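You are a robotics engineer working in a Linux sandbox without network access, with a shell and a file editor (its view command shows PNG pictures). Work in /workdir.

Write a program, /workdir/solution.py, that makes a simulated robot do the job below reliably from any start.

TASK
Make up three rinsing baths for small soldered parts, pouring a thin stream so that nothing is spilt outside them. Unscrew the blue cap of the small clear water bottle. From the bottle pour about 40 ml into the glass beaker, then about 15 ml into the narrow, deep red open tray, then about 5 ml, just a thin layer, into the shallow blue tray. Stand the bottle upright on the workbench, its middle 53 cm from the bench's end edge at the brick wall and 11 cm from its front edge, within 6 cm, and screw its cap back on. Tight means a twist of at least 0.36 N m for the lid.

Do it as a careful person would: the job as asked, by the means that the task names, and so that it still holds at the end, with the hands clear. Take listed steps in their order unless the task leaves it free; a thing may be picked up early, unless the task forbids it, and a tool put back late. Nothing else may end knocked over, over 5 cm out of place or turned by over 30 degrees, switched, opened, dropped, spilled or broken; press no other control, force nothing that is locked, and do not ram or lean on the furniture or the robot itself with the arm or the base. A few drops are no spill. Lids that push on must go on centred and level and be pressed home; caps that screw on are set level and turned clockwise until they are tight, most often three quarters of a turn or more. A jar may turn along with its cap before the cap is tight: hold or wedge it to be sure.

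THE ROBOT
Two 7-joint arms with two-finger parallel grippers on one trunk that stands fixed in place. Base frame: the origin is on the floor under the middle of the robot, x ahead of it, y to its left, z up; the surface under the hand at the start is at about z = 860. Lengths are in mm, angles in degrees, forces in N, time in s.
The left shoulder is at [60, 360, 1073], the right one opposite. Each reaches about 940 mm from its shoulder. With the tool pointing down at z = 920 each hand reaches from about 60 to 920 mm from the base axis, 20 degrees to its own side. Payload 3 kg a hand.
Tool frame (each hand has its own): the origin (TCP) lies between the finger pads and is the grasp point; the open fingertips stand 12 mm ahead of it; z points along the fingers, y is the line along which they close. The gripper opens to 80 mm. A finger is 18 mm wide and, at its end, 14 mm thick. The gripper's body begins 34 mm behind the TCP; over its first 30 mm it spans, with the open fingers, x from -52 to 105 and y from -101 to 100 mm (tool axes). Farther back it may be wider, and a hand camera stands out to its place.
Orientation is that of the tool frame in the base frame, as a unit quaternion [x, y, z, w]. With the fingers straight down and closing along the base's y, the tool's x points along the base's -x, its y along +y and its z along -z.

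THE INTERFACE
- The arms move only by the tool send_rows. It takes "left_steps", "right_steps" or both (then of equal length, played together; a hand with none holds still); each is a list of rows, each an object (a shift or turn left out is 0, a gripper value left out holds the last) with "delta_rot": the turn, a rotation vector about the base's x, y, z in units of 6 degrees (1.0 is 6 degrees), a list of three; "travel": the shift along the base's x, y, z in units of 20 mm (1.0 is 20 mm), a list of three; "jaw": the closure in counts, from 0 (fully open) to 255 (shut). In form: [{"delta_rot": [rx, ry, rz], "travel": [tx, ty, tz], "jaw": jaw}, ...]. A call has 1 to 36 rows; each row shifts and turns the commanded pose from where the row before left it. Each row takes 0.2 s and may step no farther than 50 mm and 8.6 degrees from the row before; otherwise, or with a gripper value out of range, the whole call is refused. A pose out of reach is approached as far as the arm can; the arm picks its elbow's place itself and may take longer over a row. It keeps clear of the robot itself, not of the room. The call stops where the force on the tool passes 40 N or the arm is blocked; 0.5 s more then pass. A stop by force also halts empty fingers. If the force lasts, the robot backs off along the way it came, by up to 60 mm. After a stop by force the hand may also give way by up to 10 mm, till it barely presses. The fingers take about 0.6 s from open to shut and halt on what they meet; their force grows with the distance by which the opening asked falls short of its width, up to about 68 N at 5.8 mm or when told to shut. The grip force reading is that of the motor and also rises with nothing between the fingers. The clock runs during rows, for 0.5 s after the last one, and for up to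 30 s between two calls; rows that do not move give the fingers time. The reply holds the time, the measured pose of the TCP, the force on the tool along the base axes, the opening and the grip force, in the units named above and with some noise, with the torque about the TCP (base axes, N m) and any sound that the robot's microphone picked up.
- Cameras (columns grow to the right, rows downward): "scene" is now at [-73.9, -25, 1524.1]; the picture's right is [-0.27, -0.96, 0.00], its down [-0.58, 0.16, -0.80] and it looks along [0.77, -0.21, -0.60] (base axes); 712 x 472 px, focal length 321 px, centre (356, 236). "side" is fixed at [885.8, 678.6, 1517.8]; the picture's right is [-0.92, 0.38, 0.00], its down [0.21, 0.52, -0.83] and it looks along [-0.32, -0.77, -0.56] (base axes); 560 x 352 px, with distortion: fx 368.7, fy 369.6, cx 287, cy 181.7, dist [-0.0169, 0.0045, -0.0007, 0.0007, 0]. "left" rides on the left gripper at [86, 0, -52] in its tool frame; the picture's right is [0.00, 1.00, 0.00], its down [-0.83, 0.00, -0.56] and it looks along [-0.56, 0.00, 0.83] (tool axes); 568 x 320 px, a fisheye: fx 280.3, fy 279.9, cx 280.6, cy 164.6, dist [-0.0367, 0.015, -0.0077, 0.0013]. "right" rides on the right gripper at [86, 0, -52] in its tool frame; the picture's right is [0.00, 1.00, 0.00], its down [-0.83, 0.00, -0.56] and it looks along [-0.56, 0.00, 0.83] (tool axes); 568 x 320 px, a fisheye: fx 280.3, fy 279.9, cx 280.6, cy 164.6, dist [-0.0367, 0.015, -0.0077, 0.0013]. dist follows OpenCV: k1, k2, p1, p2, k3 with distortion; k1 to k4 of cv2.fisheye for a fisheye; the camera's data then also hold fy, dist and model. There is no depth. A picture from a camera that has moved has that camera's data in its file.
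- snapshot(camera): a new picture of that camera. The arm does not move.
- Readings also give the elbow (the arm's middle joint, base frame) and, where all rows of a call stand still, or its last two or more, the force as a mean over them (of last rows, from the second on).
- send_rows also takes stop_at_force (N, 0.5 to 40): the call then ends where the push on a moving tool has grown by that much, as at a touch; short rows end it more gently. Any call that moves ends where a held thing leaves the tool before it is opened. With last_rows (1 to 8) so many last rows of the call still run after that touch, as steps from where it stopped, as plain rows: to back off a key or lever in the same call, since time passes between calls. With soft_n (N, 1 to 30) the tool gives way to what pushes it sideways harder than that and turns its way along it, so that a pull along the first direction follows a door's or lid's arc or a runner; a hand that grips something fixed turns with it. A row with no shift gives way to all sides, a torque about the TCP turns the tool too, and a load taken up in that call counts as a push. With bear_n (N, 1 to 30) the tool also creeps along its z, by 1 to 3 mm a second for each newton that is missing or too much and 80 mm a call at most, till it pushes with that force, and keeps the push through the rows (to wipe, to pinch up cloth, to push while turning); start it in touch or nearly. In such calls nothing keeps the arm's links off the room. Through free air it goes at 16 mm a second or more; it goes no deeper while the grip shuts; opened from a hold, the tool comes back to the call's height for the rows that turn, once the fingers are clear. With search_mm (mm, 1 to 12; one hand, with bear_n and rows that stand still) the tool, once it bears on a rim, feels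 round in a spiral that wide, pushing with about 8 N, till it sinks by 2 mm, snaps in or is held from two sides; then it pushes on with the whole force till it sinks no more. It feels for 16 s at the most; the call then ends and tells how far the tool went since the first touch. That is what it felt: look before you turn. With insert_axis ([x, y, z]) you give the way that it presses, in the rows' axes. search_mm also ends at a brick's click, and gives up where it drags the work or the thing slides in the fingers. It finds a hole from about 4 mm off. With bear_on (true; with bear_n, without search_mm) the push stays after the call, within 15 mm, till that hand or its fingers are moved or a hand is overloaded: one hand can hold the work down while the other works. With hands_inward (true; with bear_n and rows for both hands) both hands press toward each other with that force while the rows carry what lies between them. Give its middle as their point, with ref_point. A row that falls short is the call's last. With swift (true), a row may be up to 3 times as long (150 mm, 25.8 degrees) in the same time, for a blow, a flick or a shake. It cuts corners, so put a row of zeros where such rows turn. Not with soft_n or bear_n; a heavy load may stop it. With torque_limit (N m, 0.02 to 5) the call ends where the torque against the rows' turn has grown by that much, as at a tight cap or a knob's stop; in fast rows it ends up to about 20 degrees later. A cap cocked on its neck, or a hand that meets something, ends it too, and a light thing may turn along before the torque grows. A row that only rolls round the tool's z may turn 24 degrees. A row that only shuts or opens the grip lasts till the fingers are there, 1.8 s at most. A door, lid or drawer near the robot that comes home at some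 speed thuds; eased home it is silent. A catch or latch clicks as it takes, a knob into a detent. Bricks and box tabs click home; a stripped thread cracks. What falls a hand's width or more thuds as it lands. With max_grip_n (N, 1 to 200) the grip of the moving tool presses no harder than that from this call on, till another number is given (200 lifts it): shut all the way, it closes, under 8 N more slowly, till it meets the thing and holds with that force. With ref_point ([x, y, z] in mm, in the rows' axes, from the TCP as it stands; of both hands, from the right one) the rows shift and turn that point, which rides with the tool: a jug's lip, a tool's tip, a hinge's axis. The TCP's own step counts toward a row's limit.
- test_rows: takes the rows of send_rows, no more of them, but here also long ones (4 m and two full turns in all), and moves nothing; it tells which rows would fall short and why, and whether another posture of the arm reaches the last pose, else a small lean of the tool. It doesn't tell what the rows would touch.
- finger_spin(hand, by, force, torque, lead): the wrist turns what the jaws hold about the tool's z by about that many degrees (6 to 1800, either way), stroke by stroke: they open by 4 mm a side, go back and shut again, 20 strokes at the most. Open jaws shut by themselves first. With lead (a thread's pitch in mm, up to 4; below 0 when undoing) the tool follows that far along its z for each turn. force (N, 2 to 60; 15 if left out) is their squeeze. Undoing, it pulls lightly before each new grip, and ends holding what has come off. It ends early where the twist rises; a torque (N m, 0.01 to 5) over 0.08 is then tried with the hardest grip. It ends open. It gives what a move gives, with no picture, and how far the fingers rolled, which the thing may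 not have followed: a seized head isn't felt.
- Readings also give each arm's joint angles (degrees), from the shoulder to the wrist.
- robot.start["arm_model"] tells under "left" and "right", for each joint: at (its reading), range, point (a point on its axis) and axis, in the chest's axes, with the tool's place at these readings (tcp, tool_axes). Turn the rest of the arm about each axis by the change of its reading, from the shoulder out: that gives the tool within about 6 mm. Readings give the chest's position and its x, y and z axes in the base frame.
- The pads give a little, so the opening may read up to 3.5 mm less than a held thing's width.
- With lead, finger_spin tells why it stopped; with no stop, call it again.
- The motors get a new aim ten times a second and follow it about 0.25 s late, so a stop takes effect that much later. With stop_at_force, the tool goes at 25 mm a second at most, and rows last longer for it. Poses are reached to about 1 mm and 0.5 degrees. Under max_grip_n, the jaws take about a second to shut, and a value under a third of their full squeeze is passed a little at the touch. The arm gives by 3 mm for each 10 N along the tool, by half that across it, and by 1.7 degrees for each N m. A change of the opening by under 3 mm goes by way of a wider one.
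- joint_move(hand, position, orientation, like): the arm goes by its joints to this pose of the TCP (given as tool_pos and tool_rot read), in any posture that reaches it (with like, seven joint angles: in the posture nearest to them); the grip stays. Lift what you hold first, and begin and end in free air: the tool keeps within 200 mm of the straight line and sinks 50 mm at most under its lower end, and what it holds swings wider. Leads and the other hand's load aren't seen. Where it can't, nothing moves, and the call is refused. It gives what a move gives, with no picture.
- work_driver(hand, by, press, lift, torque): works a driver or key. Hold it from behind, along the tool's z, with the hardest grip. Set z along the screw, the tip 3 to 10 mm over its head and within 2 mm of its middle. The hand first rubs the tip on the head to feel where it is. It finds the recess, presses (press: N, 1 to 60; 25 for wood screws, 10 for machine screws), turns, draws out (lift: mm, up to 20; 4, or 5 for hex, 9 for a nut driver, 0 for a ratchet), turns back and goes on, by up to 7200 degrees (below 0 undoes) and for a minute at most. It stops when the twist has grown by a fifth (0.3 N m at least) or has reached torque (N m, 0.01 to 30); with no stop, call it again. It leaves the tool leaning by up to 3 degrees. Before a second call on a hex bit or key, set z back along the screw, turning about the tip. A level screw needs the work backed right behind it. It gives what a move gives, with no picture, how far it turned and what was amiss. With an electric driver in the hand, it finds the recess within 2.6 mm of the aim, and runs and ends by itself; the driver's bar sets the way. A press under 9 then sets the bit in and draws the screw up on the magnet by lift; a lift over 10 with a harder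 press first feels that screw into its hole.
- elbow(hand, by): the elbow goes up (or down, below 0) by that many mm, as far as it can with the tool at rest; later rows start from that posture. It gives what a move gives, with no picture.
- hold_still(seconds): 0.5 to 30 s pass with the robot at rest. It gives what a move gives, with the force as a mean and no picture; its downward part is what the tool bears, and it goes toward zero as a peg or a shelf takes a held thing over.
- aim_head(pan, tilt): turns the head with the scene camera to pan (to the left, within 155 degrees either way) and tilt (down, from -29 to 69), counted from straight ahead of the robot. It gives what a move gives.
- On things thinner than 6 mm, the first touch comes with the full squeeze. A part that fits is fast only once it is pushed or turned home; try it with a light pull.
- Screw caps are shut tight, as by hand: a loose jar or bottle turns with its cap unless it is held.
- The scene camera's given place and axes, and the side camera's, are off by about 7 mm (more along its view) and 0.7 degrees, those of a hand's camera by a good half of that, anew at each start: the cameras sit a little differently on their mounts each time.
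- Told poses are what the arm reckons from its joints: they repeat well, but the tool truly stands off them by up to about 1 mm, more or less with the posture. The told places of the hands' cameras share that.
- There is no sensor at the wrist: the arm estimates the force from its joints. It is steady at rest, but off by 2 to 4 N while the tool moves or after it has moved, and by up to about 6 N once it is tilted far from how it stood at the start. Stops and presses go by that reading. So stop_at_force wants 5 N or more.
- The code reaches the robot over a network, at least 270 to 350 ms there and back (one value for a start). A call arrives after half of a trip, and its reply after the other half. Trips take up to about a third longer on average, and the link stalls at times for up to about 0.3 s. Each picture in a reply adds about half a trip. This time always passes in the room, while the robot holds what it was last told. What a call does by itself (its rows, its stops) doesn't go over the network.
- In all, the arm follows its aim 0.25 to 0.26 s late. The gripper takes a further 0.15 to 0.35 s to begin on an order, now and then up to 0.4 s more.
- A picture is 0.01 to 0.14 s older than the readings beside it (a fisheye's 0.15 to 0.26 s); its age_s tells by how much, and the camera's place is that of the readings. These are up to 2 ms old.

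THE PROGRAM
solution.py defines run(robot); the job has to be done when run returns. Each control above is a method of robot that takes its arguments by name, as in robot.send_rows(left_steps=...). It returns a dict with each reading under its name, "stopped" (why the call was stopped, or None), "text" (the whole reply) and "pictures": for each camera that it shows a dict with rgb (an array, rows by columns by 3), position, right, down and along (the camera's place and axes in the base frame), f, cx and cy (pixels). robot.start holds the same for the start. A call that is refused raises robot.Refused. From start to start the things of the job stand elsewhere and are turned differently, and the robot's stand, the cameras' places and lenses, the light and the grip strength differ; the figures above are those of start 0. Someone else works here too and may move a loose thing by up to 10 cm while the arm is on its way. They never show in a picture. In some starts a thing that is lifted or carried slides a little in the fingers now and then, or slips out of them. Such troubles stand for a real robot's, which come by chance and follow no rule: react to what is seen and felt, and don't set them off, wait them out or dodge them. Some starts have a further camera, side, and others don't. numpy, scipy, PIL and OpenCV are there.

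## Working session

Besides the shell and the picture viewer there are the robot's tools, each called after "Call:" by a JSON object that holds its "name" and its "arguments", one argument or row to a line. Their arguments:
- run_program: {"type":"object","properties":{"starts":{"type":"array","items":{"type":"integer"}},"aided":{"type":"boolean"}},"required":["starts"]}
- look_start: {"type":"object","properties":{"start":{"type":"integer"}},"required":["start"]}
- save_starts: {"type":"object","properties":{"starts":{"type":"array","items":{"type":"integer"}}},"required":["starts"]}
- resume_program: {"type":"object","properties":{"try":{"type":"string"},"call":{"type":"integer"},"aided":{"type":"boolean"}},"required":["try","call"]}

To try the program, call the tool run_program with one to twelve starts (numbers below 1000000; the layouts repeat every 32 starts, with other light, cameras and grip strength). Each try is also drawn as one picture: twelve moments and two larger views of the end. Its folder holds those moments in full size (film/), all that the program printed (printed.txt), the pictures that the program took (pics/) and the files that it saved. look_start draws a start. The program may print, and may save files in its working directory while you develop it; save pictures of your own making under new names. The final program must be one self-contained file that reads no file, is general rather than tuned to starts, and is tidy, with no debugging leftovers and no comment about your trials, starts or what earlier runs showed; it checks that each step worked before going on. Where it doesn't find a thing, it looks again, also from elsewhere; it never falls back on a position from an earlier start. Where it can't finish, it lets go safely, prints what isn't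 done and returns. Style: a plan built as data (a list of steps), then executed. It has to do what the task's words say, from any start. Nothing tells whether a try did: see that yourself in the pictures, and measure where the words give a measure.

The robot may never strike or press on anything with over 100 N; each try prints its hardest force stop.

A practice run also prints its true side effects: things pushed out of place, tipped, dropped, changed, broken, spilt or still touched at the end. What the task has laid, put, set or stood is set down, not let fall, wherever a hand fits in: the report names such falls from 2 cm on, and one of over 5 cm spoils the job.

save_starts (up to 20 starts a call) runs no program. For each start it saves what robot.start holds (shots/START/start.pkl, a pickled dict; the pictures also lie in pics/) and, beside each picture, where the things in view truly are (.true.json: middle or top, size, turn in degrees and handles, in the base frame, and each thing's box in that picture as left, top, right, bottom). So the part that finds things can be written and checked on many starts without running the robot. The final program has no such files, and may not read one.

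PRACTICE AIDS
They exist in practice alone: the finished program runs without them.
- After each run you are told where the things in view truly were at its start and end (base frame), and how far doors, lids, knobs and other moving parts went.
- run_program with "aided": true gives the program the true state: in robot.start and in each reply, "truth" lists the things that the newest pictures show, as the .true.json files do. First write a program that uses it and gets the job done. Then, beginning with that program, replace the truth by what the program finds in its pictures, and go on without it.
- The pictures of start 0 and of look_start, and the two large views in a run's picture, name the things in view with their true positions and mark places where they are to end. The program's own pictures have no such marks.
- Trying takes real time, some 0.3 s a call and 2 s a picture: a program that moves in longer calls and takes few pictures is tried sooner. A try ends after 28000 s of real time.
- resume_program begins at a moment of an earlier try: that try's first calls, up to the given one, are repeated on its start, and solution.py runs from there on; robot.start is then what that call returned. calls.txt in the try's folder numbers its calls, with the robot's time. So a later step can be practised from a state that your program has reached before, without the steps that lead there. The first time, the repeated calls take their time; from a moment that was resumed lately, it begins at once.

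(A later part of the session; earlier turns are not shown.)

```bash
cd /workdir; sed -n 340,680p src/p4_job.py
```

```text
            seated = arm.at
            if stroke >= 4 and not arm.follow(seated.shifted(9 * UP), mm=3, stop_at_force=8):
                self.capped, self.cap_held = False, True
                arm.go(arm.at.shifted(36 * UP), mm=15)
                self.check_cap()
                return
            if arm.at is not seated:
                arm.go(seated, mm=3)
            self.turn_cap_hand(-STROKE, opening=42)
        raise Failed("the cap does not come off")

    def lay_cap_aside(self):
        arm = self.left
        if self.cap_held:
            xy = self.place.cap_spot(arm, self.holder)
            pose = self.place.top_grasp(arm, "cap", xy, CAP_GRIP, self.holder).pose
            arm.go(arm.at.raised_to(TRAVEL - 15), pose.at_height(TRAVEL - 15), pose.shifted(14 * UP))
            self.cap_held = False
            self.place.things["cap"] = Sighting(xy, 0.0, 3.0)
            if not arm.lower(22):
                raise Failed("the cap did not meet the bench")
            arm.go(arm.at.shifted(70 * UP), opening=50)
            if not self.note(arm.look(), "cap"):
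                self.search("cap")
        self.where("cap")
        self.withdraw(arm)
        if self.holder and self.has_slid(self.holder.look(), 0.3):
            self.holder.open(62)
            self.shut_on_bottle(self.holder)

    def pick_up_cap(self):
        """Returns which pixels of the left hand's picture the cap covers."""
        arm = self.reach_down("cap", CAP_GRIP, [self.left])
        self.grip_cap()
        covered = cap_pixels(arm.look())
        self.cap_held = True
        arm.go(arm.at.raised_to(TRAVEL - 15))
        self.check_cap()
        del self.place.things["cap"]
        return covered

    def set_cap_on(self):
        if self.capped:
            return
        arm = self.left
        covered = self.pick_up_cap()
        self.come_over_bottle(STROKE / 2)
        view = arm.look()
        self.check_cap()
        if (view.tint("blue")[covered] < 0.06).mean() > 0.03:
            raise Failed("the cap has slid in the fingers")
        pose = self.on_cap(STROKE / 2, 18)
        neck = find_neck(view, pose.place[:2], 4)
        if neck:
            pose = Pose(on_bench(neck.xy, pose.height), *pose.angles)
        arm.go(pose, mm=10)
        arm.settle(pose, mm=0.6)
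        if not arm.lower(22):
            raise Failed("the cap did not meet the bottle")
        if arm.height > self.on_cap(0, 7).height:
            arm.send([arm.aim] * 3, bear_n=10, search_mm=5)
            arm.take_stock()
        if arm.height > self.on_cap(0, 7).height:
            raise Failed("the cap does not go over the neck")
        self.capped, self.cap_held = True, False

    def tighten(self):
        """Turns the cap till the twist rises, and looks whether it has come all the way down."""
        arm = self.left
        if not arm.holds(CAP_WIDTH):
            self.come_round_cap(STROKE / 2)
        for _ in range(10):
            self.grip_cap()
            start = arm.at
            stopped = arm.follow(start.turned(-STROKE).shifted(-2.5 * UP), degrees=4, torque_limit=TIGHT)
            if stopped:
                break
            arm.go(start.at_height(CAP_Z + CAP_GRIP + 2), degrees=16, swift=True, opening=42)
        arm.open(42)
        self.withdraw(arm)
        if "torque" not in (stopped or ""):
            raise Failed("the cap does not get tight")
        view = self.right.look()
        if self.find_held(view) and not shows_cap(view, self.ring, 5.8):
            self.unscrew()
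            raise Failed("the cap has stuck on its way down")

    # ---- the baths

    def gauge(self):
        """Reads the water in the upright bottle, taking the bottle afresh if it has slid.

        Each grip reads a little differently, so one that finds the volume known is set by it."""
        window = (40, 82)
        if self.volume:
            level = self.volume / ML_PER_MM + EMPTY_LEVEL
            window = (max(level - 7, 37.5), level + 7)
        for _ in range(6):
            arm = self.holder
            self.gauge_poses = self.gauge_poses or self.place.gauge_poses(arm)
            self.lift()
            arm.go(self.gauge_poses[0], degrees=6)
            self.link.wait(0.7)
            view = arm.look()
            if self.has_slid(view):
                self.regrip()
                continue
            place, rot = view.tool
            level = find_level(view, place + rot @ self.ring, rot @ pitch(-self.lean)[:, 0], *window)
            if level is not None:
                self.note(view)
                reading = (level - EMPTY_LEVEL) * ML_PER_MM
                if self.gauged:
                    self.gauge_offset[arm] = self.volume - reading
                self.volume, self.gauged = reading + self.gauge_offset[arm], True
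                return
            self.gauge_poses, window = self.gauge_poses[3:], (40, 82)
        raise Failed("the water's level cannot be read")

    def spouts(self, bath, arms):
        """The ways in which these arms can pour into a bath, the best first."""
        target, solids, choices = self.place.things[bath.name], self.place.solids("bottle"), []
        volume = (self.volume or 150) + (self.readiness or 0)
        for arm in arms:
            for outward, roll in grid(np.arange(-10, 100, 8), (0, -15, 15, -30, 30)).reshape(-1, 2):
                spout = Spout(arm, self.ring, bath, target.xy, volume,
                              arm.bearing(target.xy) + arm.side * outward, roll)
                slack = min(map(arm.slack, spout.way_down()))
                if slack < SCANT:
                    continue
                points = spout.swept()
                gaps = sorted(solid.gap(points) for solid in solids)
                across = abs(math.sin(math.radians(spout.heading - target.angle))) * (bath.name == "red tray")
                if gaps[0] > 5:
                    choices.append(Choice(min(gaps[0], 12) + gaps[1] + min(slack, 60) / 2 - 10 * across
                                          - 0.5 * abs(roll) - 0.1 * abs(outward - 14)
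                                          + 20 * (arm is self.holder), spout))
        return [choice.pose for choice in sorted(choices, key=lambda choice: -choice.merit)]

    def feasible(self, bath):
        """The best way of pouring that the holding arm can follow from where it is."""
        for spout in self.spouts(bath, [self.holder])[:12]:
            if self.holder.can_follow(spout.lookouts()[0], *spout.way_down()):
                return spout
        raise Failed(f"the bottle cannot be brought to the {bath.name}")

    def come_over(self, bath):
        """Brings the bottle's lip over the bath, looking at both. None if either has shifted.

        A bath that the bottle hides at the last look has to be seen at its place from three sides."""
        arm, spout = self.holder, self.feasible(bath)
        expected, lookouts, hidden = self.where(bath.name), spout.lookouts(), self.hidden[bath.name]
        for pose in lookouts[hidden:] + lookouts[:hidden]:
            if arm.slack(pose) > SCANT:
                arm.go(pose, mm=35, degrees=6)
                if self.note(arm.look(), bath.name):
                    break
        else:
            self.search(bath.name)
            return None
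        target = self.place.things[bath.name]
        if np.linalg.norm(target.xy - expected) > 12:
            self.hidden[bath.name] = 0
            return None
        spout.xy = spout.xy + target.xy - expected
        arm.go(spout.high(), spout.pose(CHECK_TILT), mm=25, degrees=3)
        view = arm.look()
        slid = self.has_slid(view)
        if not slid and (shows_bath(view, bath.name, target, self.ring) or hidden == 2):
            return spout
        arm.go(spout.high(), mm=25, degrees=3)
        if slid:
            arm.go(self.gauge_poses[0], mm=35, degrees=6)
            self.regrip()
        else:
            self.hidden[bath.name] += 1
        return None

    def stream(self, spout, amount, flow):
        """Tips the bottle till so much has run out, and back. Returns the tilts that it went through."""
        arm, volume = self.holder, self.volume + (self.readiness or 0)

        def frames(tilts):
            return [(pose.place, pose.rot) for pose in (spout.pose(tilt - self.lean) for tilt in tilts)]

        def tip(tilts):
            if arm.send(frames(tilts)):
                arm.take_stock()
                raise Failed("the arm was stopped while pouring")

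        tilts = tipping(volume, amount, flow)
        arm.go(*(spout.pose(tilt) for tilt in np.linspace(CHECK_TILT, tilts[0] - self.lean, 8)),
               mm=10, degrees=2)
        self.volume, self.gauged = self.volume - amount, False
        tip(tilts[:36])
        last = tilts[:36][-1]
        error = arm.tilt + self.lean - last
        past = tilts[:36] + [last] * round(CALL_GAP / ROW_TIME)
        ahead = (tilts[36:] + [tilts[-1]] * 28)[:28]
        left = [drained(volume, np.add(past + ahead[:n], error)) for n in range(len(ahead) + 1)]
        count = int(np.argmin(np.abs(np.subtract(left, volume - amount))))
        back = list((past + ahead[:count])[-1] - np.array([1, 2, 3.5, 5, 6.5, 8, 9, 9.5]))
        tip(ahead[:count] + back)
        arm.at = spout.pose(back[-1] - self.lean)
        arm.go(spout.pose(CHECK_TILT), spout.high(), mm=25, degrees=3)
        return np.add(past + ahead[:count], error)

    def fill(self, bath):
        """Pours, reads how much is gone from the bottle, and pours again while too little is."""
        self.where(bath.name)
        ways = self.spouts(bath, self.arms)
        if not ways:
            raise Failed(f"no arm can pour into the {bath.name}")
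        self.hold(ways[0].arm)
        for _ in range(10):
            self.make_way(self.holder)
            if not (self.gauged and self.gauge_poses):
                self.gauge()
            poured = self.volume_before.setdefault(bath.name, self.volume) - self.volume
            missing = bath.amount - poured
            if missing < 0.8 + 0.035 * bath.amount:
                print(f"{poured:.1f} ml are in the {bath.name}.")
                return
            spout = self.come_over(bath)
            if spout:
                caution = max(3 - 0.07 * bath.amount, 1.0) if self.readiness is None else 0.2
                volume, grip = self.volume, self.gripped
                tilts = self.stream(spout, max(missing - caution, 0.6), bath.flow)
                self.gauge()
                if self.gripped is grip:
                    self.readiness = readiness_shown(volume, tilts, volume - self.volume, self.readiness)
        raise Failed(f"the {bath.name} did not get its water")

    # ---- the end

    def goal_error(self, xy):
        return np.linalg.norm(self.place.bench.local(xy) - GOAL)

    def stand_at_goal(self):
        """Ends with the bottle standing at its place, held by the right hand."""
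        spot = None
        for _ in range(5):
            standing = self.place.things.get("bottle")
            if self.holder is self.right and standing:
                allowed = 55 if spot is not None and np.linalg.norm(standing.xy - spot) < 8 else 44
                if self.goal_error(standing.xy) < allowed and self.cap_reach(standing.xy) > 0:
                    return
            if self.holder:
                radii = (38, 50) if self.holder is self.right else (38, 160, 260)
                spot = self.place.bottle_spot({self.holder, self.right}, self.left, radii)
                self.stand(spot)
                self.release()
            self.hold(self.right)
        raise Failed("the bottle does not stand at its place")

    def let_go(self):
        """Lets go of the bottle, and looks whether the bottle has stayed at its place."""
        self.release()
        if not self.note(self.right.look(), "bottle"):
            self.search("bottle")
        for arm in self.arms:
            self.withdraw(arm)
        if self.goal_error(self.where("bottle")) > GOAL_RADIUS:
            raise Failed("the bottle is not at its place")

    # ---- when a step has gone wrong

    def recover(self):
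        """Puts down what the hands still hold, and takes them out of the way."""
        self.link.wait(1.5)
        for arm in self.arms:
            arm.take_stock()
        if self.holder and not self.holder.holds(BOTTLE_WIDTH):
            self.holder = None
        self.cap_held = self.cap_held and self.left.holds(CAP_WIDTH)
        if self.cap_held:
            self.lay_cap_aside()
        for arm in self.arms:
            if arm is not self.holder:
                if arm.opening > 10 and arm.reading("grasp_force") > 10:
                    arm.lower(arm.height - (58 if arm.at.angles[1] < 45 else 13))
                arm.open(min(arm.opening + 14, 80))
                self.withdraw(arm)
        arm = self.holder
        if arm:
            if arm.at.angles[1] > 5:
                heading, tilt, roll = arm.at.angles
                tipped_back = Pose(arm.at.place + 40 * UP * (tilt > 50), heading, min(tilt, 50), roll)
                arm.go(tipped_back, tipped_back.raised_to(TRAVEL), self.place.gauge_poses(arm)[0], mm=30)
            if "bottle" not in self.place.things or arm.height > RING_Z - self.ring[0] + 3:
                self.stand(self.place.bottle_spot([arm], self.left))
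            self.release()
            self.withdraw(arm)


Step = namedtuple("Step", "words action arguments back", defaults=[(), 0])   # back: steps to repeat after a failure
PLAN = [
    Step("find the bench and the things on it", Job.survey),
    Step("take hold of the bottle", Job.take_bottle),
    Step("unscrew the cap", Job.unscrew, back=1),
    Step("lay the cap aside", Job.lay_cap_aside, back=2),
    Step("pour 40 ml into the beaker", Job.fill, [Bath("beaker", 40, 4.5, 115, 10)]),
    Step("pour 15 ml into the red tray", Job.fill, [Bath("red tray", 15, 3.0, 32, 8)]),
    Step("pour 5 ml into the blue tray", Job.fill, [Bath("blue tray", 5, 2.0, 26, 8)]),
    Step("stand the bottle at its place", Job.stand_at_goal),
    Step("set the cap on the bottle", Job.set_cap_on, back=1),
    Step("screw the cap tight", Job.tighten, back=2),
    Step("let go and clear the hands", Job.let_go, back=3),
]
ATTEMPTS = 5


def attempt(words, action, *arguments):
    try:
        action(*arguments)
    except Failed as failure:
        print(f"Could not {words}: {failure}.")
        return False
    return True


def run(robot):
    job = Job(robot)
    index, failures = 0, Counter()
    while index < len(PLAN):
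        step = PLAN[index]
        if attempt(step.words, step.action, job, *step.arguments):
            index += 1
            continue
        failures[index] += 1
        free = any(attempt("let go", job.recover) for _ in range(3))
        if not free or failures[index] == ATTEMPTS:
            print("Not done: " + "; ".join(rest.words for rest in PLAN[index:]) + ".")
            return
        index -= step.back
    print("Done.")
```

```bash
cd /workdir; cat src/p2_vision.py
```

```text
# ---------------------------------------------------------------- pictures

CAMERA_PLACE = np.array([86.3, 0.0, -52.3])      # in the tool frame
CAMERA_AXES = np.array([[0, 1, 0], [-0.82686, 0, -0.56241], [-0.56241, 0, 0.82686]])


class View:
    """A picture from a hand's fisheye camera, and where that camera and its tool stood."""

    def __init__(self, picture, mount=(0.0, 0.0, 0.0, 0.0)):
        self.picture = picture
        told = np.array([picture["right"], picture["down"], picture["along"]], float)
        self.place = np.array(picture["position"], float) + np.asarray(mount[:3]) @ told
        self.axes = turn(UP, mount[3]) @ told
        rot = Rotation.from_matrix(told.T @ CAMERA_AXES).as_matrix()
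        self.tool = (picture["position"] - rot @ CAMERA_PLACE, rot)
        self.focal = np.array([picture["f"], picture["fy"]], float)
        self.centre = np.array([picture["cx"], picture["cy"]], float)
        self.lens = np.r_[np.array(picture["dist"][:4])[::-1], 1.0]
        self.size = np.array(picture["rgb"].shape[1::-1])
        self.hidden = np.zeros(self.size[::-1], np.uint8)

    @cached_property
    def rgb(self):
        """The picture, with the colour cast of its bright parts taken out."""
        rgb = self.picture["rgb"].astype(np.float32)
        top = rgb.max(-1)
        pale = (top > 0.5 * np.percentile(top, 90)) & (top < 250) & (rgb.min(-1) > 0.72 * top)
        if pale.sum() < 500:
            return rgb
        cast = np.median(rgb[pale] / top[pale, None], axis=0)
        return rgb * (cast.mean() / cast).astype(np.float32)

    @cached_property
    def light(self):
        return np.log(self.picture["rgb"].astype(np.float32).mean(-1) + 10)

    def tint(self, colour, blur=0.6):
        """How red or blue each pixel is, whatever its brightness: 0 for grey."""
        rgb = cv2.GaussianBlur(self.rgb, (0, 0), blur)
        return excess(rgb, colour) / (rgb.sum(-1) + 40)

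    def pixels(self, points):
        seen = (np.asarray(points, float) - self.place) @ self.axes.T
        off = np.hypot(seen[..., 0], seen[..., 1]) + 1e-9
        angle = np.arctan2(off, seen[..., 2])
        scale = angle * np.polyval(self.lens, np.minimum(angle, 1.2) ** 2) / off
        return seen[..., :2] * scale[..., None] * self.focal + self.centre

    def rays(self, pixels):
        flat = (np.asarray(pixels, float) - self.centre) / self.focal
        off = np.linalg.norm(flat, axis=-1, keepdims=True) + 1e-9
        angle = off
        for _ in range(6):
            angle = off / np.polyval(self.lens, angle ** 2)
        return np.concatenate([flat * np.sin(angle) / off, np.cos(angle)], -1) @ self.axes

    def meet(self, ray, height):
        """Where a ray from the camera is this high over the bench."""
        return self.place + ray * (BENCH_Z + height - self.place[2]) / ray[2]

    def holds(self, pixels, margin=2):
        inside = ((pixels >= margin) & (pixels < self.size - 1 - margin)).all(-1)
        inside &= np.linalg.norm((pixels - self.centre) / self.focal, axis=-1) < 1.0
        return inside & (sample(self.hidden, pixels) == 0)

    def outline(self, points):
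        return cv2.convexHull(self.pixels(points).astype(np.float32))[:, 0]

    def without(self, *bodies):
        """The same view, less what these convex bodies (points in the tool frame) cover."""
        view, (place, rot) = copy.copy(self), self.tool
        view.hidden = self.hidden.copy()
        for body in bodies:
            cv2.fillConvexPoly(view.hidden, self.outline(place + body @ rot.T).round().astype(np.int32), 1)
        return view

    def sample(self, image, points):
        return sample(image, self.pixels(points))


def sample(image, pixels):
    values = ndimage.map_coordinates(image, pixels.reshape(-1, 2).T[::-1], order=1, mode="nearest")
    return values.reshape(pixels.shape[:-1])


def peak(values):
    """The place of the greatest value, to a fraction of a step."""
    i = int(np.clip(np.argmax(values), 1, len(values) - 2))
    before, here, after = values[i - 1:i + 2]
    return i + float(np.clip(0.5 * (after - before) / max(2 * here - before - after, 1e-9), -1, 1))


# ---------------------------------------------------------------- a hand's camera on its mount

PAD_HALF, PAD_TIP, PAD_ROOT, PAD_THICK = 9.0, 10.2, -4.5, 9.0


def pad_edges(opening):
    """Points on the outline of the two dark finger pads, and their outward ways (tool frame)."""
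    points, outward = [], []
    for side in (-1, 1):
        inner, outer = side * opening / 2, side * (opening / 2 + PAD_THICK)
        for s in np.linspace(0.2, 0.8, 7):
            y, z = inner + s * (outer - inner), PAD_ROOT + s * (PAD_TIP - PAD_ROOT)
            points += [(PAD_HALF, y, PAD_TIP), (-PAD_HALF, y, PAD_ROOT), (PAD_HALF, outer, z)]
            outward += [(0, 0, 1), (0, 0, -1), (0, side, 0)]
    return np.array(points), np.array(outward, float)


def find_mount(pictures, opening=80.0):
    """How the camera sits off its told place (shift and roll), from the pads in its pictures."""
    pose = View(pictures[-1]).tool
    lights = [View(picture).light for picture in pictures]
    light = cv2.GaussianBlur(np.max(lights, axis=0), (0, 0), 0.8)
    points, outward = pad_edges(opening)
    points, outward = pose[0] + points @ pose[1].T, outward @ pose[1].T

    def outline(mount):
        view = View(pictures[-1], mount)
        at = view.pixels(points)
        return at, unit(view.pixels(points + outward) - at)

    best = (-np.inf, None)
    shifts = grid(np.arange(-40, 41, 1.5), np.arange(-40, 41, 1.5)).reshape(-1, 1, 2)
    for depth in np.arange(-21, 22, 1.5):
        at, out = outline((0, 0, depth, 0))
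        step = sample(light, at + 2 * out + shifts) - sample(light, at - 2 * out + shifts)
        score = np.clip(step, -0.3, 0.5).mean(1)
        best = max(best, (score.max(), at + shifts[score.argmax()]), key=lambda item: item[0])
    mount = least_squares(lambda m: (outline(m)[0] - best[1]).ravel(), np.zeros(4)).x
    offsets = np.arange(-3, 3.1, 0.5)
    for _ in range(3):
        at, out = outline(mount)
        seen = at[:, 1] < len(light) - 4
        across = sample(np.exp(light), at[:, None] + offsets[:, None] * out[:, None])
        edge = at + out * np.array([[offsets[0] + 0.5 * peak(np.gradient(a))] for a in across])
        fit = least_squares(lambda m: ((outline(m)[0] - edge) * out).sum(1) * seen, mount,
                            loss="soft_l1", f_scale=0.4)
        mount = fit.x
    worst_edge = np.median(np.abs(fit.fun).reshape(2, -1, 3), axis=1).max()
    return mount if best[0] > 0.25 and worst_edge < 1.2 else None


# ---------------------------------------------------------------- the bench

class Bench:
    """The bench top's frame: depth from its front edge, and distance from its end at the wall."""

    def __init__(self, corner, angle):
        self.corner, self.angle = np.asarray(corner, float), angle
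        self.axes = yaw(angle)[:2, :2]

    def point(self, local, height=0.0):
        xy = self.corner + np.asarray(local, float) @ self.axes.T
        return np.concatenate([xy, np.full(xy.shape[:-1] + (1,), BENCH_Z + height)], -1)

    def local(self, points):
        return (np.asarray(points, float)[..., :2] - self.corner) @ self.axes


def edge_points(view, lines):
    """Where each line of points first passes from the dark beyond the bench on to its white top."""
    pixels = view.pixels(lines)
    grey = sample(view.rgb.min(-1), pixels)
    seen = view.holds(pixels)
    white = np.percentile(grey[seen], 85) if seen.any() else 255
    found = []
    for line, values, ok in zip(lines, grey, seen):
        run = np.convolve((values > 0.62 * white) & ok, np.ones(20), "valid") == 20
        i = int(run.argmax())
        if run.any() and i > 16 and ok[i - 16] and values[i - 16:i - 8].min() < 0.55 * white:
            top = np.median(values[i + 8:i + 20])
            found.append(line[i + int(np.argmax(values[i:] > 0.87 * top)) - 1, :2])
    return np.reshape(found, (-1, 2))


def front_edge(view):
    """Slope and offset (x against y) of the bench's front edge, or None."""
    lines = Bench((0, 0), 0).point(grid(np.arange(-500, 600, 15), np.arange(350, 900, 2))[..., ::-1])
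    x, y = edge_points(view, lines).T
    if len(x) < 20:
        return None
    fit = least_squares(lambda p: p[0] * y + p[1] - x, (0.0, np.median(x)), loss="cauchy",
                        f_scale=2, x_scale=(0.01, 1))
    return fit.x if (np.abs(fit.fun) < 5).sum() >= 20 else None


def end_edge(view, bench):
    """How far along the front edge the bench ends, or None."""
    lines = bench.point(grid(np.arange(130, 400, 8), np.arange(-850, -100, 2)))
    ends = bench.local(edge_points(view, lines))[:, 1]
    agree = np.abs(ends[:, None] - ends) < 6
    if len(ends) == 0 or agree.sum(1).max() < 10:
        return None
    return float(np.median(ends[agree[agree.sum(1).argmax()]]))


def find_bench(views):
    lines = [line for line in map(front_edge, views) if line is not None]
    if not lines:
        return None
    slope, offset = np.mean(lines, axis=0)
    bench = Bench((offset, 0), -math.degrees(math.atan(slope)))
    ends = [end for end in (end_edge(view, bench) for view in views) if end is not None]
    if not ends:
        return None
    end = np.mean([end for end in ends if end < min(ends) + 25])
    return Bench(bench.point((0, end))[:2], bench.angle)


# ---------------------------------------------------------------- the things

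def block(length, width, height):
    return np.array([(x * length / 2, y * width / 2, z * height)
                     for x in (-1, 1) for y in (-1, 1) for z in (0, 1)])


RING_Z, LIP_Z, CAP_Z = 131.3, 148.0, 135.0      # over the bottle's foot
BEAKER_RADIUS, BEAKER_HEIGHT = 35.0, 95.0
RING_CORE, RING_TUBE, INNER_RADIUS = 13.65, 1.0, 26.5
RING = drum(RING_CORE + RING_TUBE, -0.7, 0.7)
CAP = np.vstack([drum(15.2, 1.0, 15.0), drum(14.4, 0.0, 16.0)])

Shape = namedtuple("Shape", "colour points turns")
SHAPES = {
    "red tray": Shape("red", block(50, 34, 20), True),
    "blue tray": Shape("blue", block(60, 50, 8), True),
    "capped bottle": Shape("blue", np.vstack([CAP + CAP_Z * UP, RING + RING_Z * UP]), False),
    "open bottle": Shape("blue", RING + RING_Z * UP, False),
    "cap": Shape("blue", CAP, False),
}
Sighting = namedtuple("Sighting", "xy angle doubt")


class Patch:
    """A coloured patch in a picture, held as how far its outline reaches in each direction."""

    ways = circle(1.0, n=36)[:, :2]

    def __init__(self, view, outline):
        self.view = view
        self.whole = bool(view.holds(outline).all())
        rays = view.rays(outline)
        self.ray = unit(rays.mean(0))
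        sideways = unit(np.cross(self.ray, view.axes[1]))
        self.axes = np.array([sideways, np.cross(self.ray, sideways), self.ray])
        self.reach = self.support(view.place + rays)

    def support(self, points):
        seen = (points - self.view.place) @ self.axes.T
        return ((seen[:, :2] / np.maximum(seen[:, 2:], 1e-3)) @ self.ways.T).max(0)

    def facing(self, direction, degrees):
        """Which of the directions lie within so many degrees of this one in space."""
        return self.ways @ unit(self.axes[:2] @ direction) > math.cos(math.radians(degrees))

    def misfit(self, points):
        """By how many pixels a body's outline differs from the patch's, in each direction."""
        return (self.support(points) - self.reach) * self.view.focal[0]


def excess(rgb, colour):
    """By how much red or blue outweighs the other colours."""
    r, g, b = np.moveaxis(rgb, -1, 0)
    return b - r if colour == "blue" else r - np.maximum(g, b)


def patches(view, colour):
    rgb = cv2.GaussianBlur(view.rgb, (0, 0), 0.6)
    labels, _ = ndimage.label(view.tint(colour) > 0.09)
    for i, box in enumerate(ndimage.find_objects(labels), 1):
        box = tuple(slice(max(s.start - 4, 0), s.stop + 4) for s in box)
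        mine = labels[box] == i
        if mine.sum() < 40:
            continue
        amount = excess(rgb[box], colour)
        full = ndimage.maximum_filter(np.where(mine, amount, 0), 7)
        share = np.where(ndimage.binary_dilation(mine, iterations=3), amount / (full + 1e-9), 0)
        fine = cv2.resize(share, None, fx=4, fy=4, interpolation=cv2.INTER_LINEAR)
        dots = cv2.findNonZero((fine > 0.5).astype(np.uint8))
        yield Patch(view, (cv2.convexHull(dots)[:, 0] - 1.5) / 4 + (box[1].start, box[0].start))


def fit_shape(patch, name):
    """Where the thing stands if this patch is its outline, or None if it cannot be."""
    shape, view = SHAPES[name], patch.view
    height = shape.points[:, 2].mean()
    if not patch.whole or patch.ray[2] > -0.15:
        return None
    start = view.meet(patch.ray, height)
    pixel = np.linalg.norm(start - view.place) / view.focal[0]
    used = patch.facing(-UP, 115) if name == "open bottle" else slice(None)

    def misfit(p):
        return patch.misfit(shape.points @ yaw(p[2]).T + on_bench(p[:2]))[used] + p[3]

    if abs(misfit((*start[:2], 0, 0)).mean()) * pixel > 8:
        return None
    fits = [least_squares(misfit, (*start[:2], angle, 0), loss="soft_l1", f_scale=0.7)
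            for angle in ((0, 45, 90, 135) if shape.turns else (0,))]
    fit = min(fits, key=lambda f: f.cost)
    rough, swollen = np.sqrt(np.mean(fit.fun ** 2)) * pixel, abs(fit.x[3] + 1.3) * pixel
    if rough > 0.6 + 0.5 * pixel or swollen > 1.2 + 1.3 * pixel:
        return None
    return Sighting(fit.x[:2], wrap(fit.x[2], 180), (pixel + rough) / -patch.ray[2])


def rim_share(view, centre):
    """How much of the beaker's rim shows as a thin dark line, if that is its centre."""
    rings = centre + (BEAKER_RADIUS + np.arange(-4.5, 4.6, 0.5))[:, None, None] * circle(1.0, n=72)
    light = ndimage.gaussian_filter1d(view.sample(view.light, rings), 0.7, axis=1, mode="wrap")
    dark = np.minimum(light[:3].mean(0), light[-3:].mean(0)) - light[7:12].min(0) > 0.04
    return (dark & view.holds(view.pixels(rings[9]))).mean()


def find_beaker(view, bench, zone, least=0.62):
    """The beaker's thin dark rim, as the best circle of its size at its height."""
    reach = int(BEAKER_RADIUS) + 8
    local = grid(np.arange(zone[0] - reach, zone[1] + reach), np.arange(zone[2] - reach, zone[3] + reach))
    pixels = view.pixels(bench.point(local, BEAKER_HEIGHT))
    seen = view.holds(pixels).astype(np.float32)
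    light = sample(view.light, pixels)
    uu, vv, uv = (ndimage.gaussian_filter(light, 1.5, order) for order in ((2, 0), (0, 2), (1, 1)))
    weight = seen / (np.sqrt(uu ** 2 + vv ** 2 + 2 * uv ** 2) + 0.004)
    du, dv = np.moveaxis(grid(np.arange(-reach, reach + 1.0), np.arange(-reach, reach + 1.0)), -1, 0)
    radius = np.hypot(du, dv) + 1e-9
    rim = np.exp(-0.5 * ((radius - BEAKER_RADIUS) / 0.9) ** 2)
    rim = rim / rim.sum() / radius ** 2
    score = sum(cv2.filter2D((part * weight).astype(np.float32), -1, (rim * way).astype(np.float32))
                for part, way in ((uu, du * du), (vv, dv * dv), (uv, 2 * du * dv)))
    score = score[reach:-reach, reach:-reach]
    tops = sorted(np.argwhere(score == ndimage.maximum_filter(score, 15)), key=lambda top: -score[tuple(top)])
    centres = [bench.point((zone[0] + i, zone[2] + j), BEAKER_HEIGHT) for i, j in tops[:5]]
    share, centre = max(((rim_share(view, centre), centre) for centre in centres), key=lambda item: item[0])
    way = centre - view.place
    if share < least:
        return None
    return Sighting(centre[:2], 0.0, way @ way / view.focal[0] / -way[2] / share ** 2)


def find_thing(view, name, bench, zone):
    """The best sighting of a thing within a zone (depth from, to; distance from, to), or None."""
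    if name == "beaker":
        return find_beaker(view, bench, zone)
    found = []
    for form in ("capped bottle", "open bottle") if name == "bottle" else (name,):
        for patch in patches(view, SHAPES[form].colour):
            depth, distance = bench.local(view.meet(patch.ray, SHAPES[form].points[:, 2].mean()))
            if zone[0] <= depth <= zone[1] and zone[2] <= distance <= zone[3]:
                found.append(fit_shape(patch, form))
    return min(filter(None, found), key=lambda sighting: sighting.doubt, default=None)


def shows_bath(view, name, sighting, ring):
    """Whether a bath is at its place, as seen through the neck of the bottle (ring: tool frame)."""
    if name == "beaker":
        seen = find_beaker(view, Bench(sighting.xy, 0), (-15, 15, -15, 15), least=0.36)
        return bool(seen) and np.linalg.norm(seen.xy - sighting.xy) < 8
    shape, middle = SHAPES[name], on_bench(sighting.xy)
    corners = view.outline(middle + shape.points @ yaw(sighting.angle).T)
    sides = np.roll(corners, -1, axis=0) - corners
    edge = np.vstack([corner + np.outer(np.arange(3, length - 3, 4) / length, side)
                      for corner, side, length in zip(corners, sides, np.linalg.norm(sides, axis=1))])
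    outward = unit(np.gradient(edge, axis=0))[:, ::-1] * (1, -1)
    hoop = ring + circle(RING_CORE) @ LEVEL
    view = view.without(*(point + 2.0 * np.vstack([np.eye(3), -np.eye(3)]) for point in hoop))
    shifts = grid(np.arange(-90, 91, 3), np.arange(-90, 91, 3)).reshape(-1, 1, 2)
    inside, outside = edge - 3 * outward + shifts, edge + 4 * outward + shifts
    tint = view.tint(shape.colour, 1.5)
    steps = np.clip((sample(tint, inside) - sample(tint, outside)) / 0.02, -1, 1)
    score = (steps * (view.holds(inside) & view.holds(outside))).mean(1)
    pixel = np.linalg.norm(middle - view.place) / view.focal[0]
    return score.max() > 0.35 and np.linalg.norm(shifts[score.argmax()]) * pixel < 7


def find_ring(view, near, axis, spread, standing=False):
    """Where the blue ring on the bottle's neck is, within spread of near, or None.

    The ring of a standing bottle is looked for at the height of near alone."""
    toward = unit(np.cross(np.cross(axis, view.place - near), axis))
    radial = Rotation.from_rotvec(np.outer(np.linspace(-72, 72, 25), axis), degrees=True).apply(toward)
    pixel = np.linalg.norm(near - view.place) / view.focal[0]
    across = np.arange(-spread, spread + pixel, min(2 * pixel, 0.7)) / pixel
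    if standing:
        ways, shifts = np.eye(3)[:2], grid(across, [0.0])
        depths = np.outer(across * pixel, toward)
    else:
        ways, shifts = np.eye(3), grid(across, across)
        count = 2 * math.ceil(spread / (60 * pixel ** 2)) + 1
        depths = np.outer(np.linspace(-spread, spread, count), unit(near - view.place))
    shifts = shifts.reshape(-1, 1, 2)

    def outline(offset, beyond=0.0):
        core = near + offset + RING_CORE * radial
        outward = unit(np.cross(core - view.place, np.cross(axis, radial)))
        return view.pixels(core + (RING_TUBE + beyond) * outward)

    tint = view.tint("blue", 1.0)
    best = (-np.inf, None)
    for depth in depths:
        inside, *outside = (sample(tint, outline(depth, beyond) + shifts)
                            for beyond in (-0.7, 0.5 + 1.5 * pixel, 3.0, 4.5))
        score = np.clip(inside - np.maximum(np.max(outside, axis=0), 0), -0.1, 0.2).mean(1)
        best = max(best, (score.max(), outline(depth) + shifts[score.argmax()]), key=lambda item: item[0])
    if best[0] < 0.04:
        return None
    fit = least_squares(lambda p: (outline(p @ ways) - best[1]).ravel(), np.zeros(len(ways)))
    offsets = np.arange(-3, 3.1, 0.25)
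    channels = cv2.split(cv2.GaussianBlur(view.rgb, (0, 0), 0.7))
    for _ in range(3):
        at = outline(fit.x @ ways)
        out = unit(outline(fit.x @ ways, 1.0) - at)
        colours = np.array([sample(c, at[:, None] + offsets[:, None] * out[:, None]) for c in channels])
        steep = np.linalg.norm(ndimage.gaussian_filter1d(colours, 2, order=1, mode="nearest"), axis=0)
        steep *= np.gradient(colours[2] - colours[0], axis=1) < 0
        edge = at + out * np.array([[offsets[0] + 0.25 * peak(row)] for row in steep])
        fit = least_squares(lambda p: ((outline(p @ ways) - edge) * out).sum(1), fit.x,
                            loss="cauchy", f_scale=0.3)
    return near + fit.x @ ways if np.median(np.abs(fit.fun)) < 0.45 else None


def find_neck(view, xy, spread=10.0):
    """The standing bottle near xy, by its ring alone, or None."""
    near = on_bench(xy, RING_Z)
    way = near - view.place
    if unit(way)[2] > -0.2 or not view.holds(view.pixels(near), 20):
        return None
    ring = find_ring(view, near, UP, spread, standing=True)
    return None if ring is None else Sighting(ring[:2], 0.0, way @ way / view.focal[0] / -way[2])


def shows_cap(view, ring, over):
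    """Whether the held bottle's cap is seen so many mm over its ring (tool frame)."""
    place, rot = view.tool
    spots = circle(14.8, over) @ LEVEL
    spots = ring + spots[spots[:, 2] < -12]
    return np.median(view.sample(view.tint("blue"), place + spots @ rot.T)) > 0.12


def cap_pixels(view):
    """Which pixels the cap between the fingers covers."""
    place, rot = view.tool
    pixels = grid(*map(np.arange, view.size)).swapaxes(0, 1)
    near = np.linalg.norm(pixels - view.pixels(place + 7 * rot[:, 2]), axis=-1) < 48
    return ndimage.binary_erosion(near & (view.tint("blue") > 0.12))


def find_level(view, ring, axis, lowest, highest):
    """How high the water stands in the held bottle, from its edge on the far wall, or None.

    The edge is told by the water's green tinge, and then placed by its step in brightness."""
    away = unit(np.cross(np.cross(axis, ring - view.place), axis))
    angles = np.radians(np.arange(-50, 51))
    around = Rotation.from_rotvec(np.outer(angles, axis)).apply(away)
    wall = ring + INNER_RADIUS * (around - np.outer(around[:, 2] / axis[2], axis))

    def unrolled(image, heights, slant=0.0):
        below_ring = heights[:, None] + slant * np.sin(angles) - RING_Z
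        return view.sample(image, wall + below_ring[..., None] * axis)

    heights = np.arange(lowest - 3, highest + 3, 0.2)
    green = unrolled(np.log((view.rgb[..., 1] + 10) / (view.rgb[..., 0] + 10)), heights)
    steps = -ndimage.gaussian_filter(green, (4, 2), order=(1, 0))
    coloured = np.abs(ndimage.gaussian_filter(green, 2) - np.median(green)) > 0.2
    steps[ndimage.maximum_filter(coloured, (25, 9))] = 0
    middle = np.sort(steps[15:-15], axis=1)[:, 15:-25].mean(1)
    if middle.max() < 0.0012 or middle.argmax() in (0, len(middle) - 1):
        return None
    rough = heights[15] + 0.2 * peak(middle)
    heights, grey, profiles = rough + np.arange(-4, 4.1, 0.2), view.rgb.mean(-1), []
    for slant in np.arange(-3, 3.1, 0.25):
        steps = ndimage.gaussian_filter(unrolled(grey, heights, slant), 2, order=(1, 0))[11:-11]
        profiles.append((steps / (np.abs(steps).max(0) + 0.3)).mean(1))
    sharpest = max(profiles, key=np.max)
    return heights[11] + 0.2 * peak(sharpest) if sharpest.max() > 0.4 else rough
```

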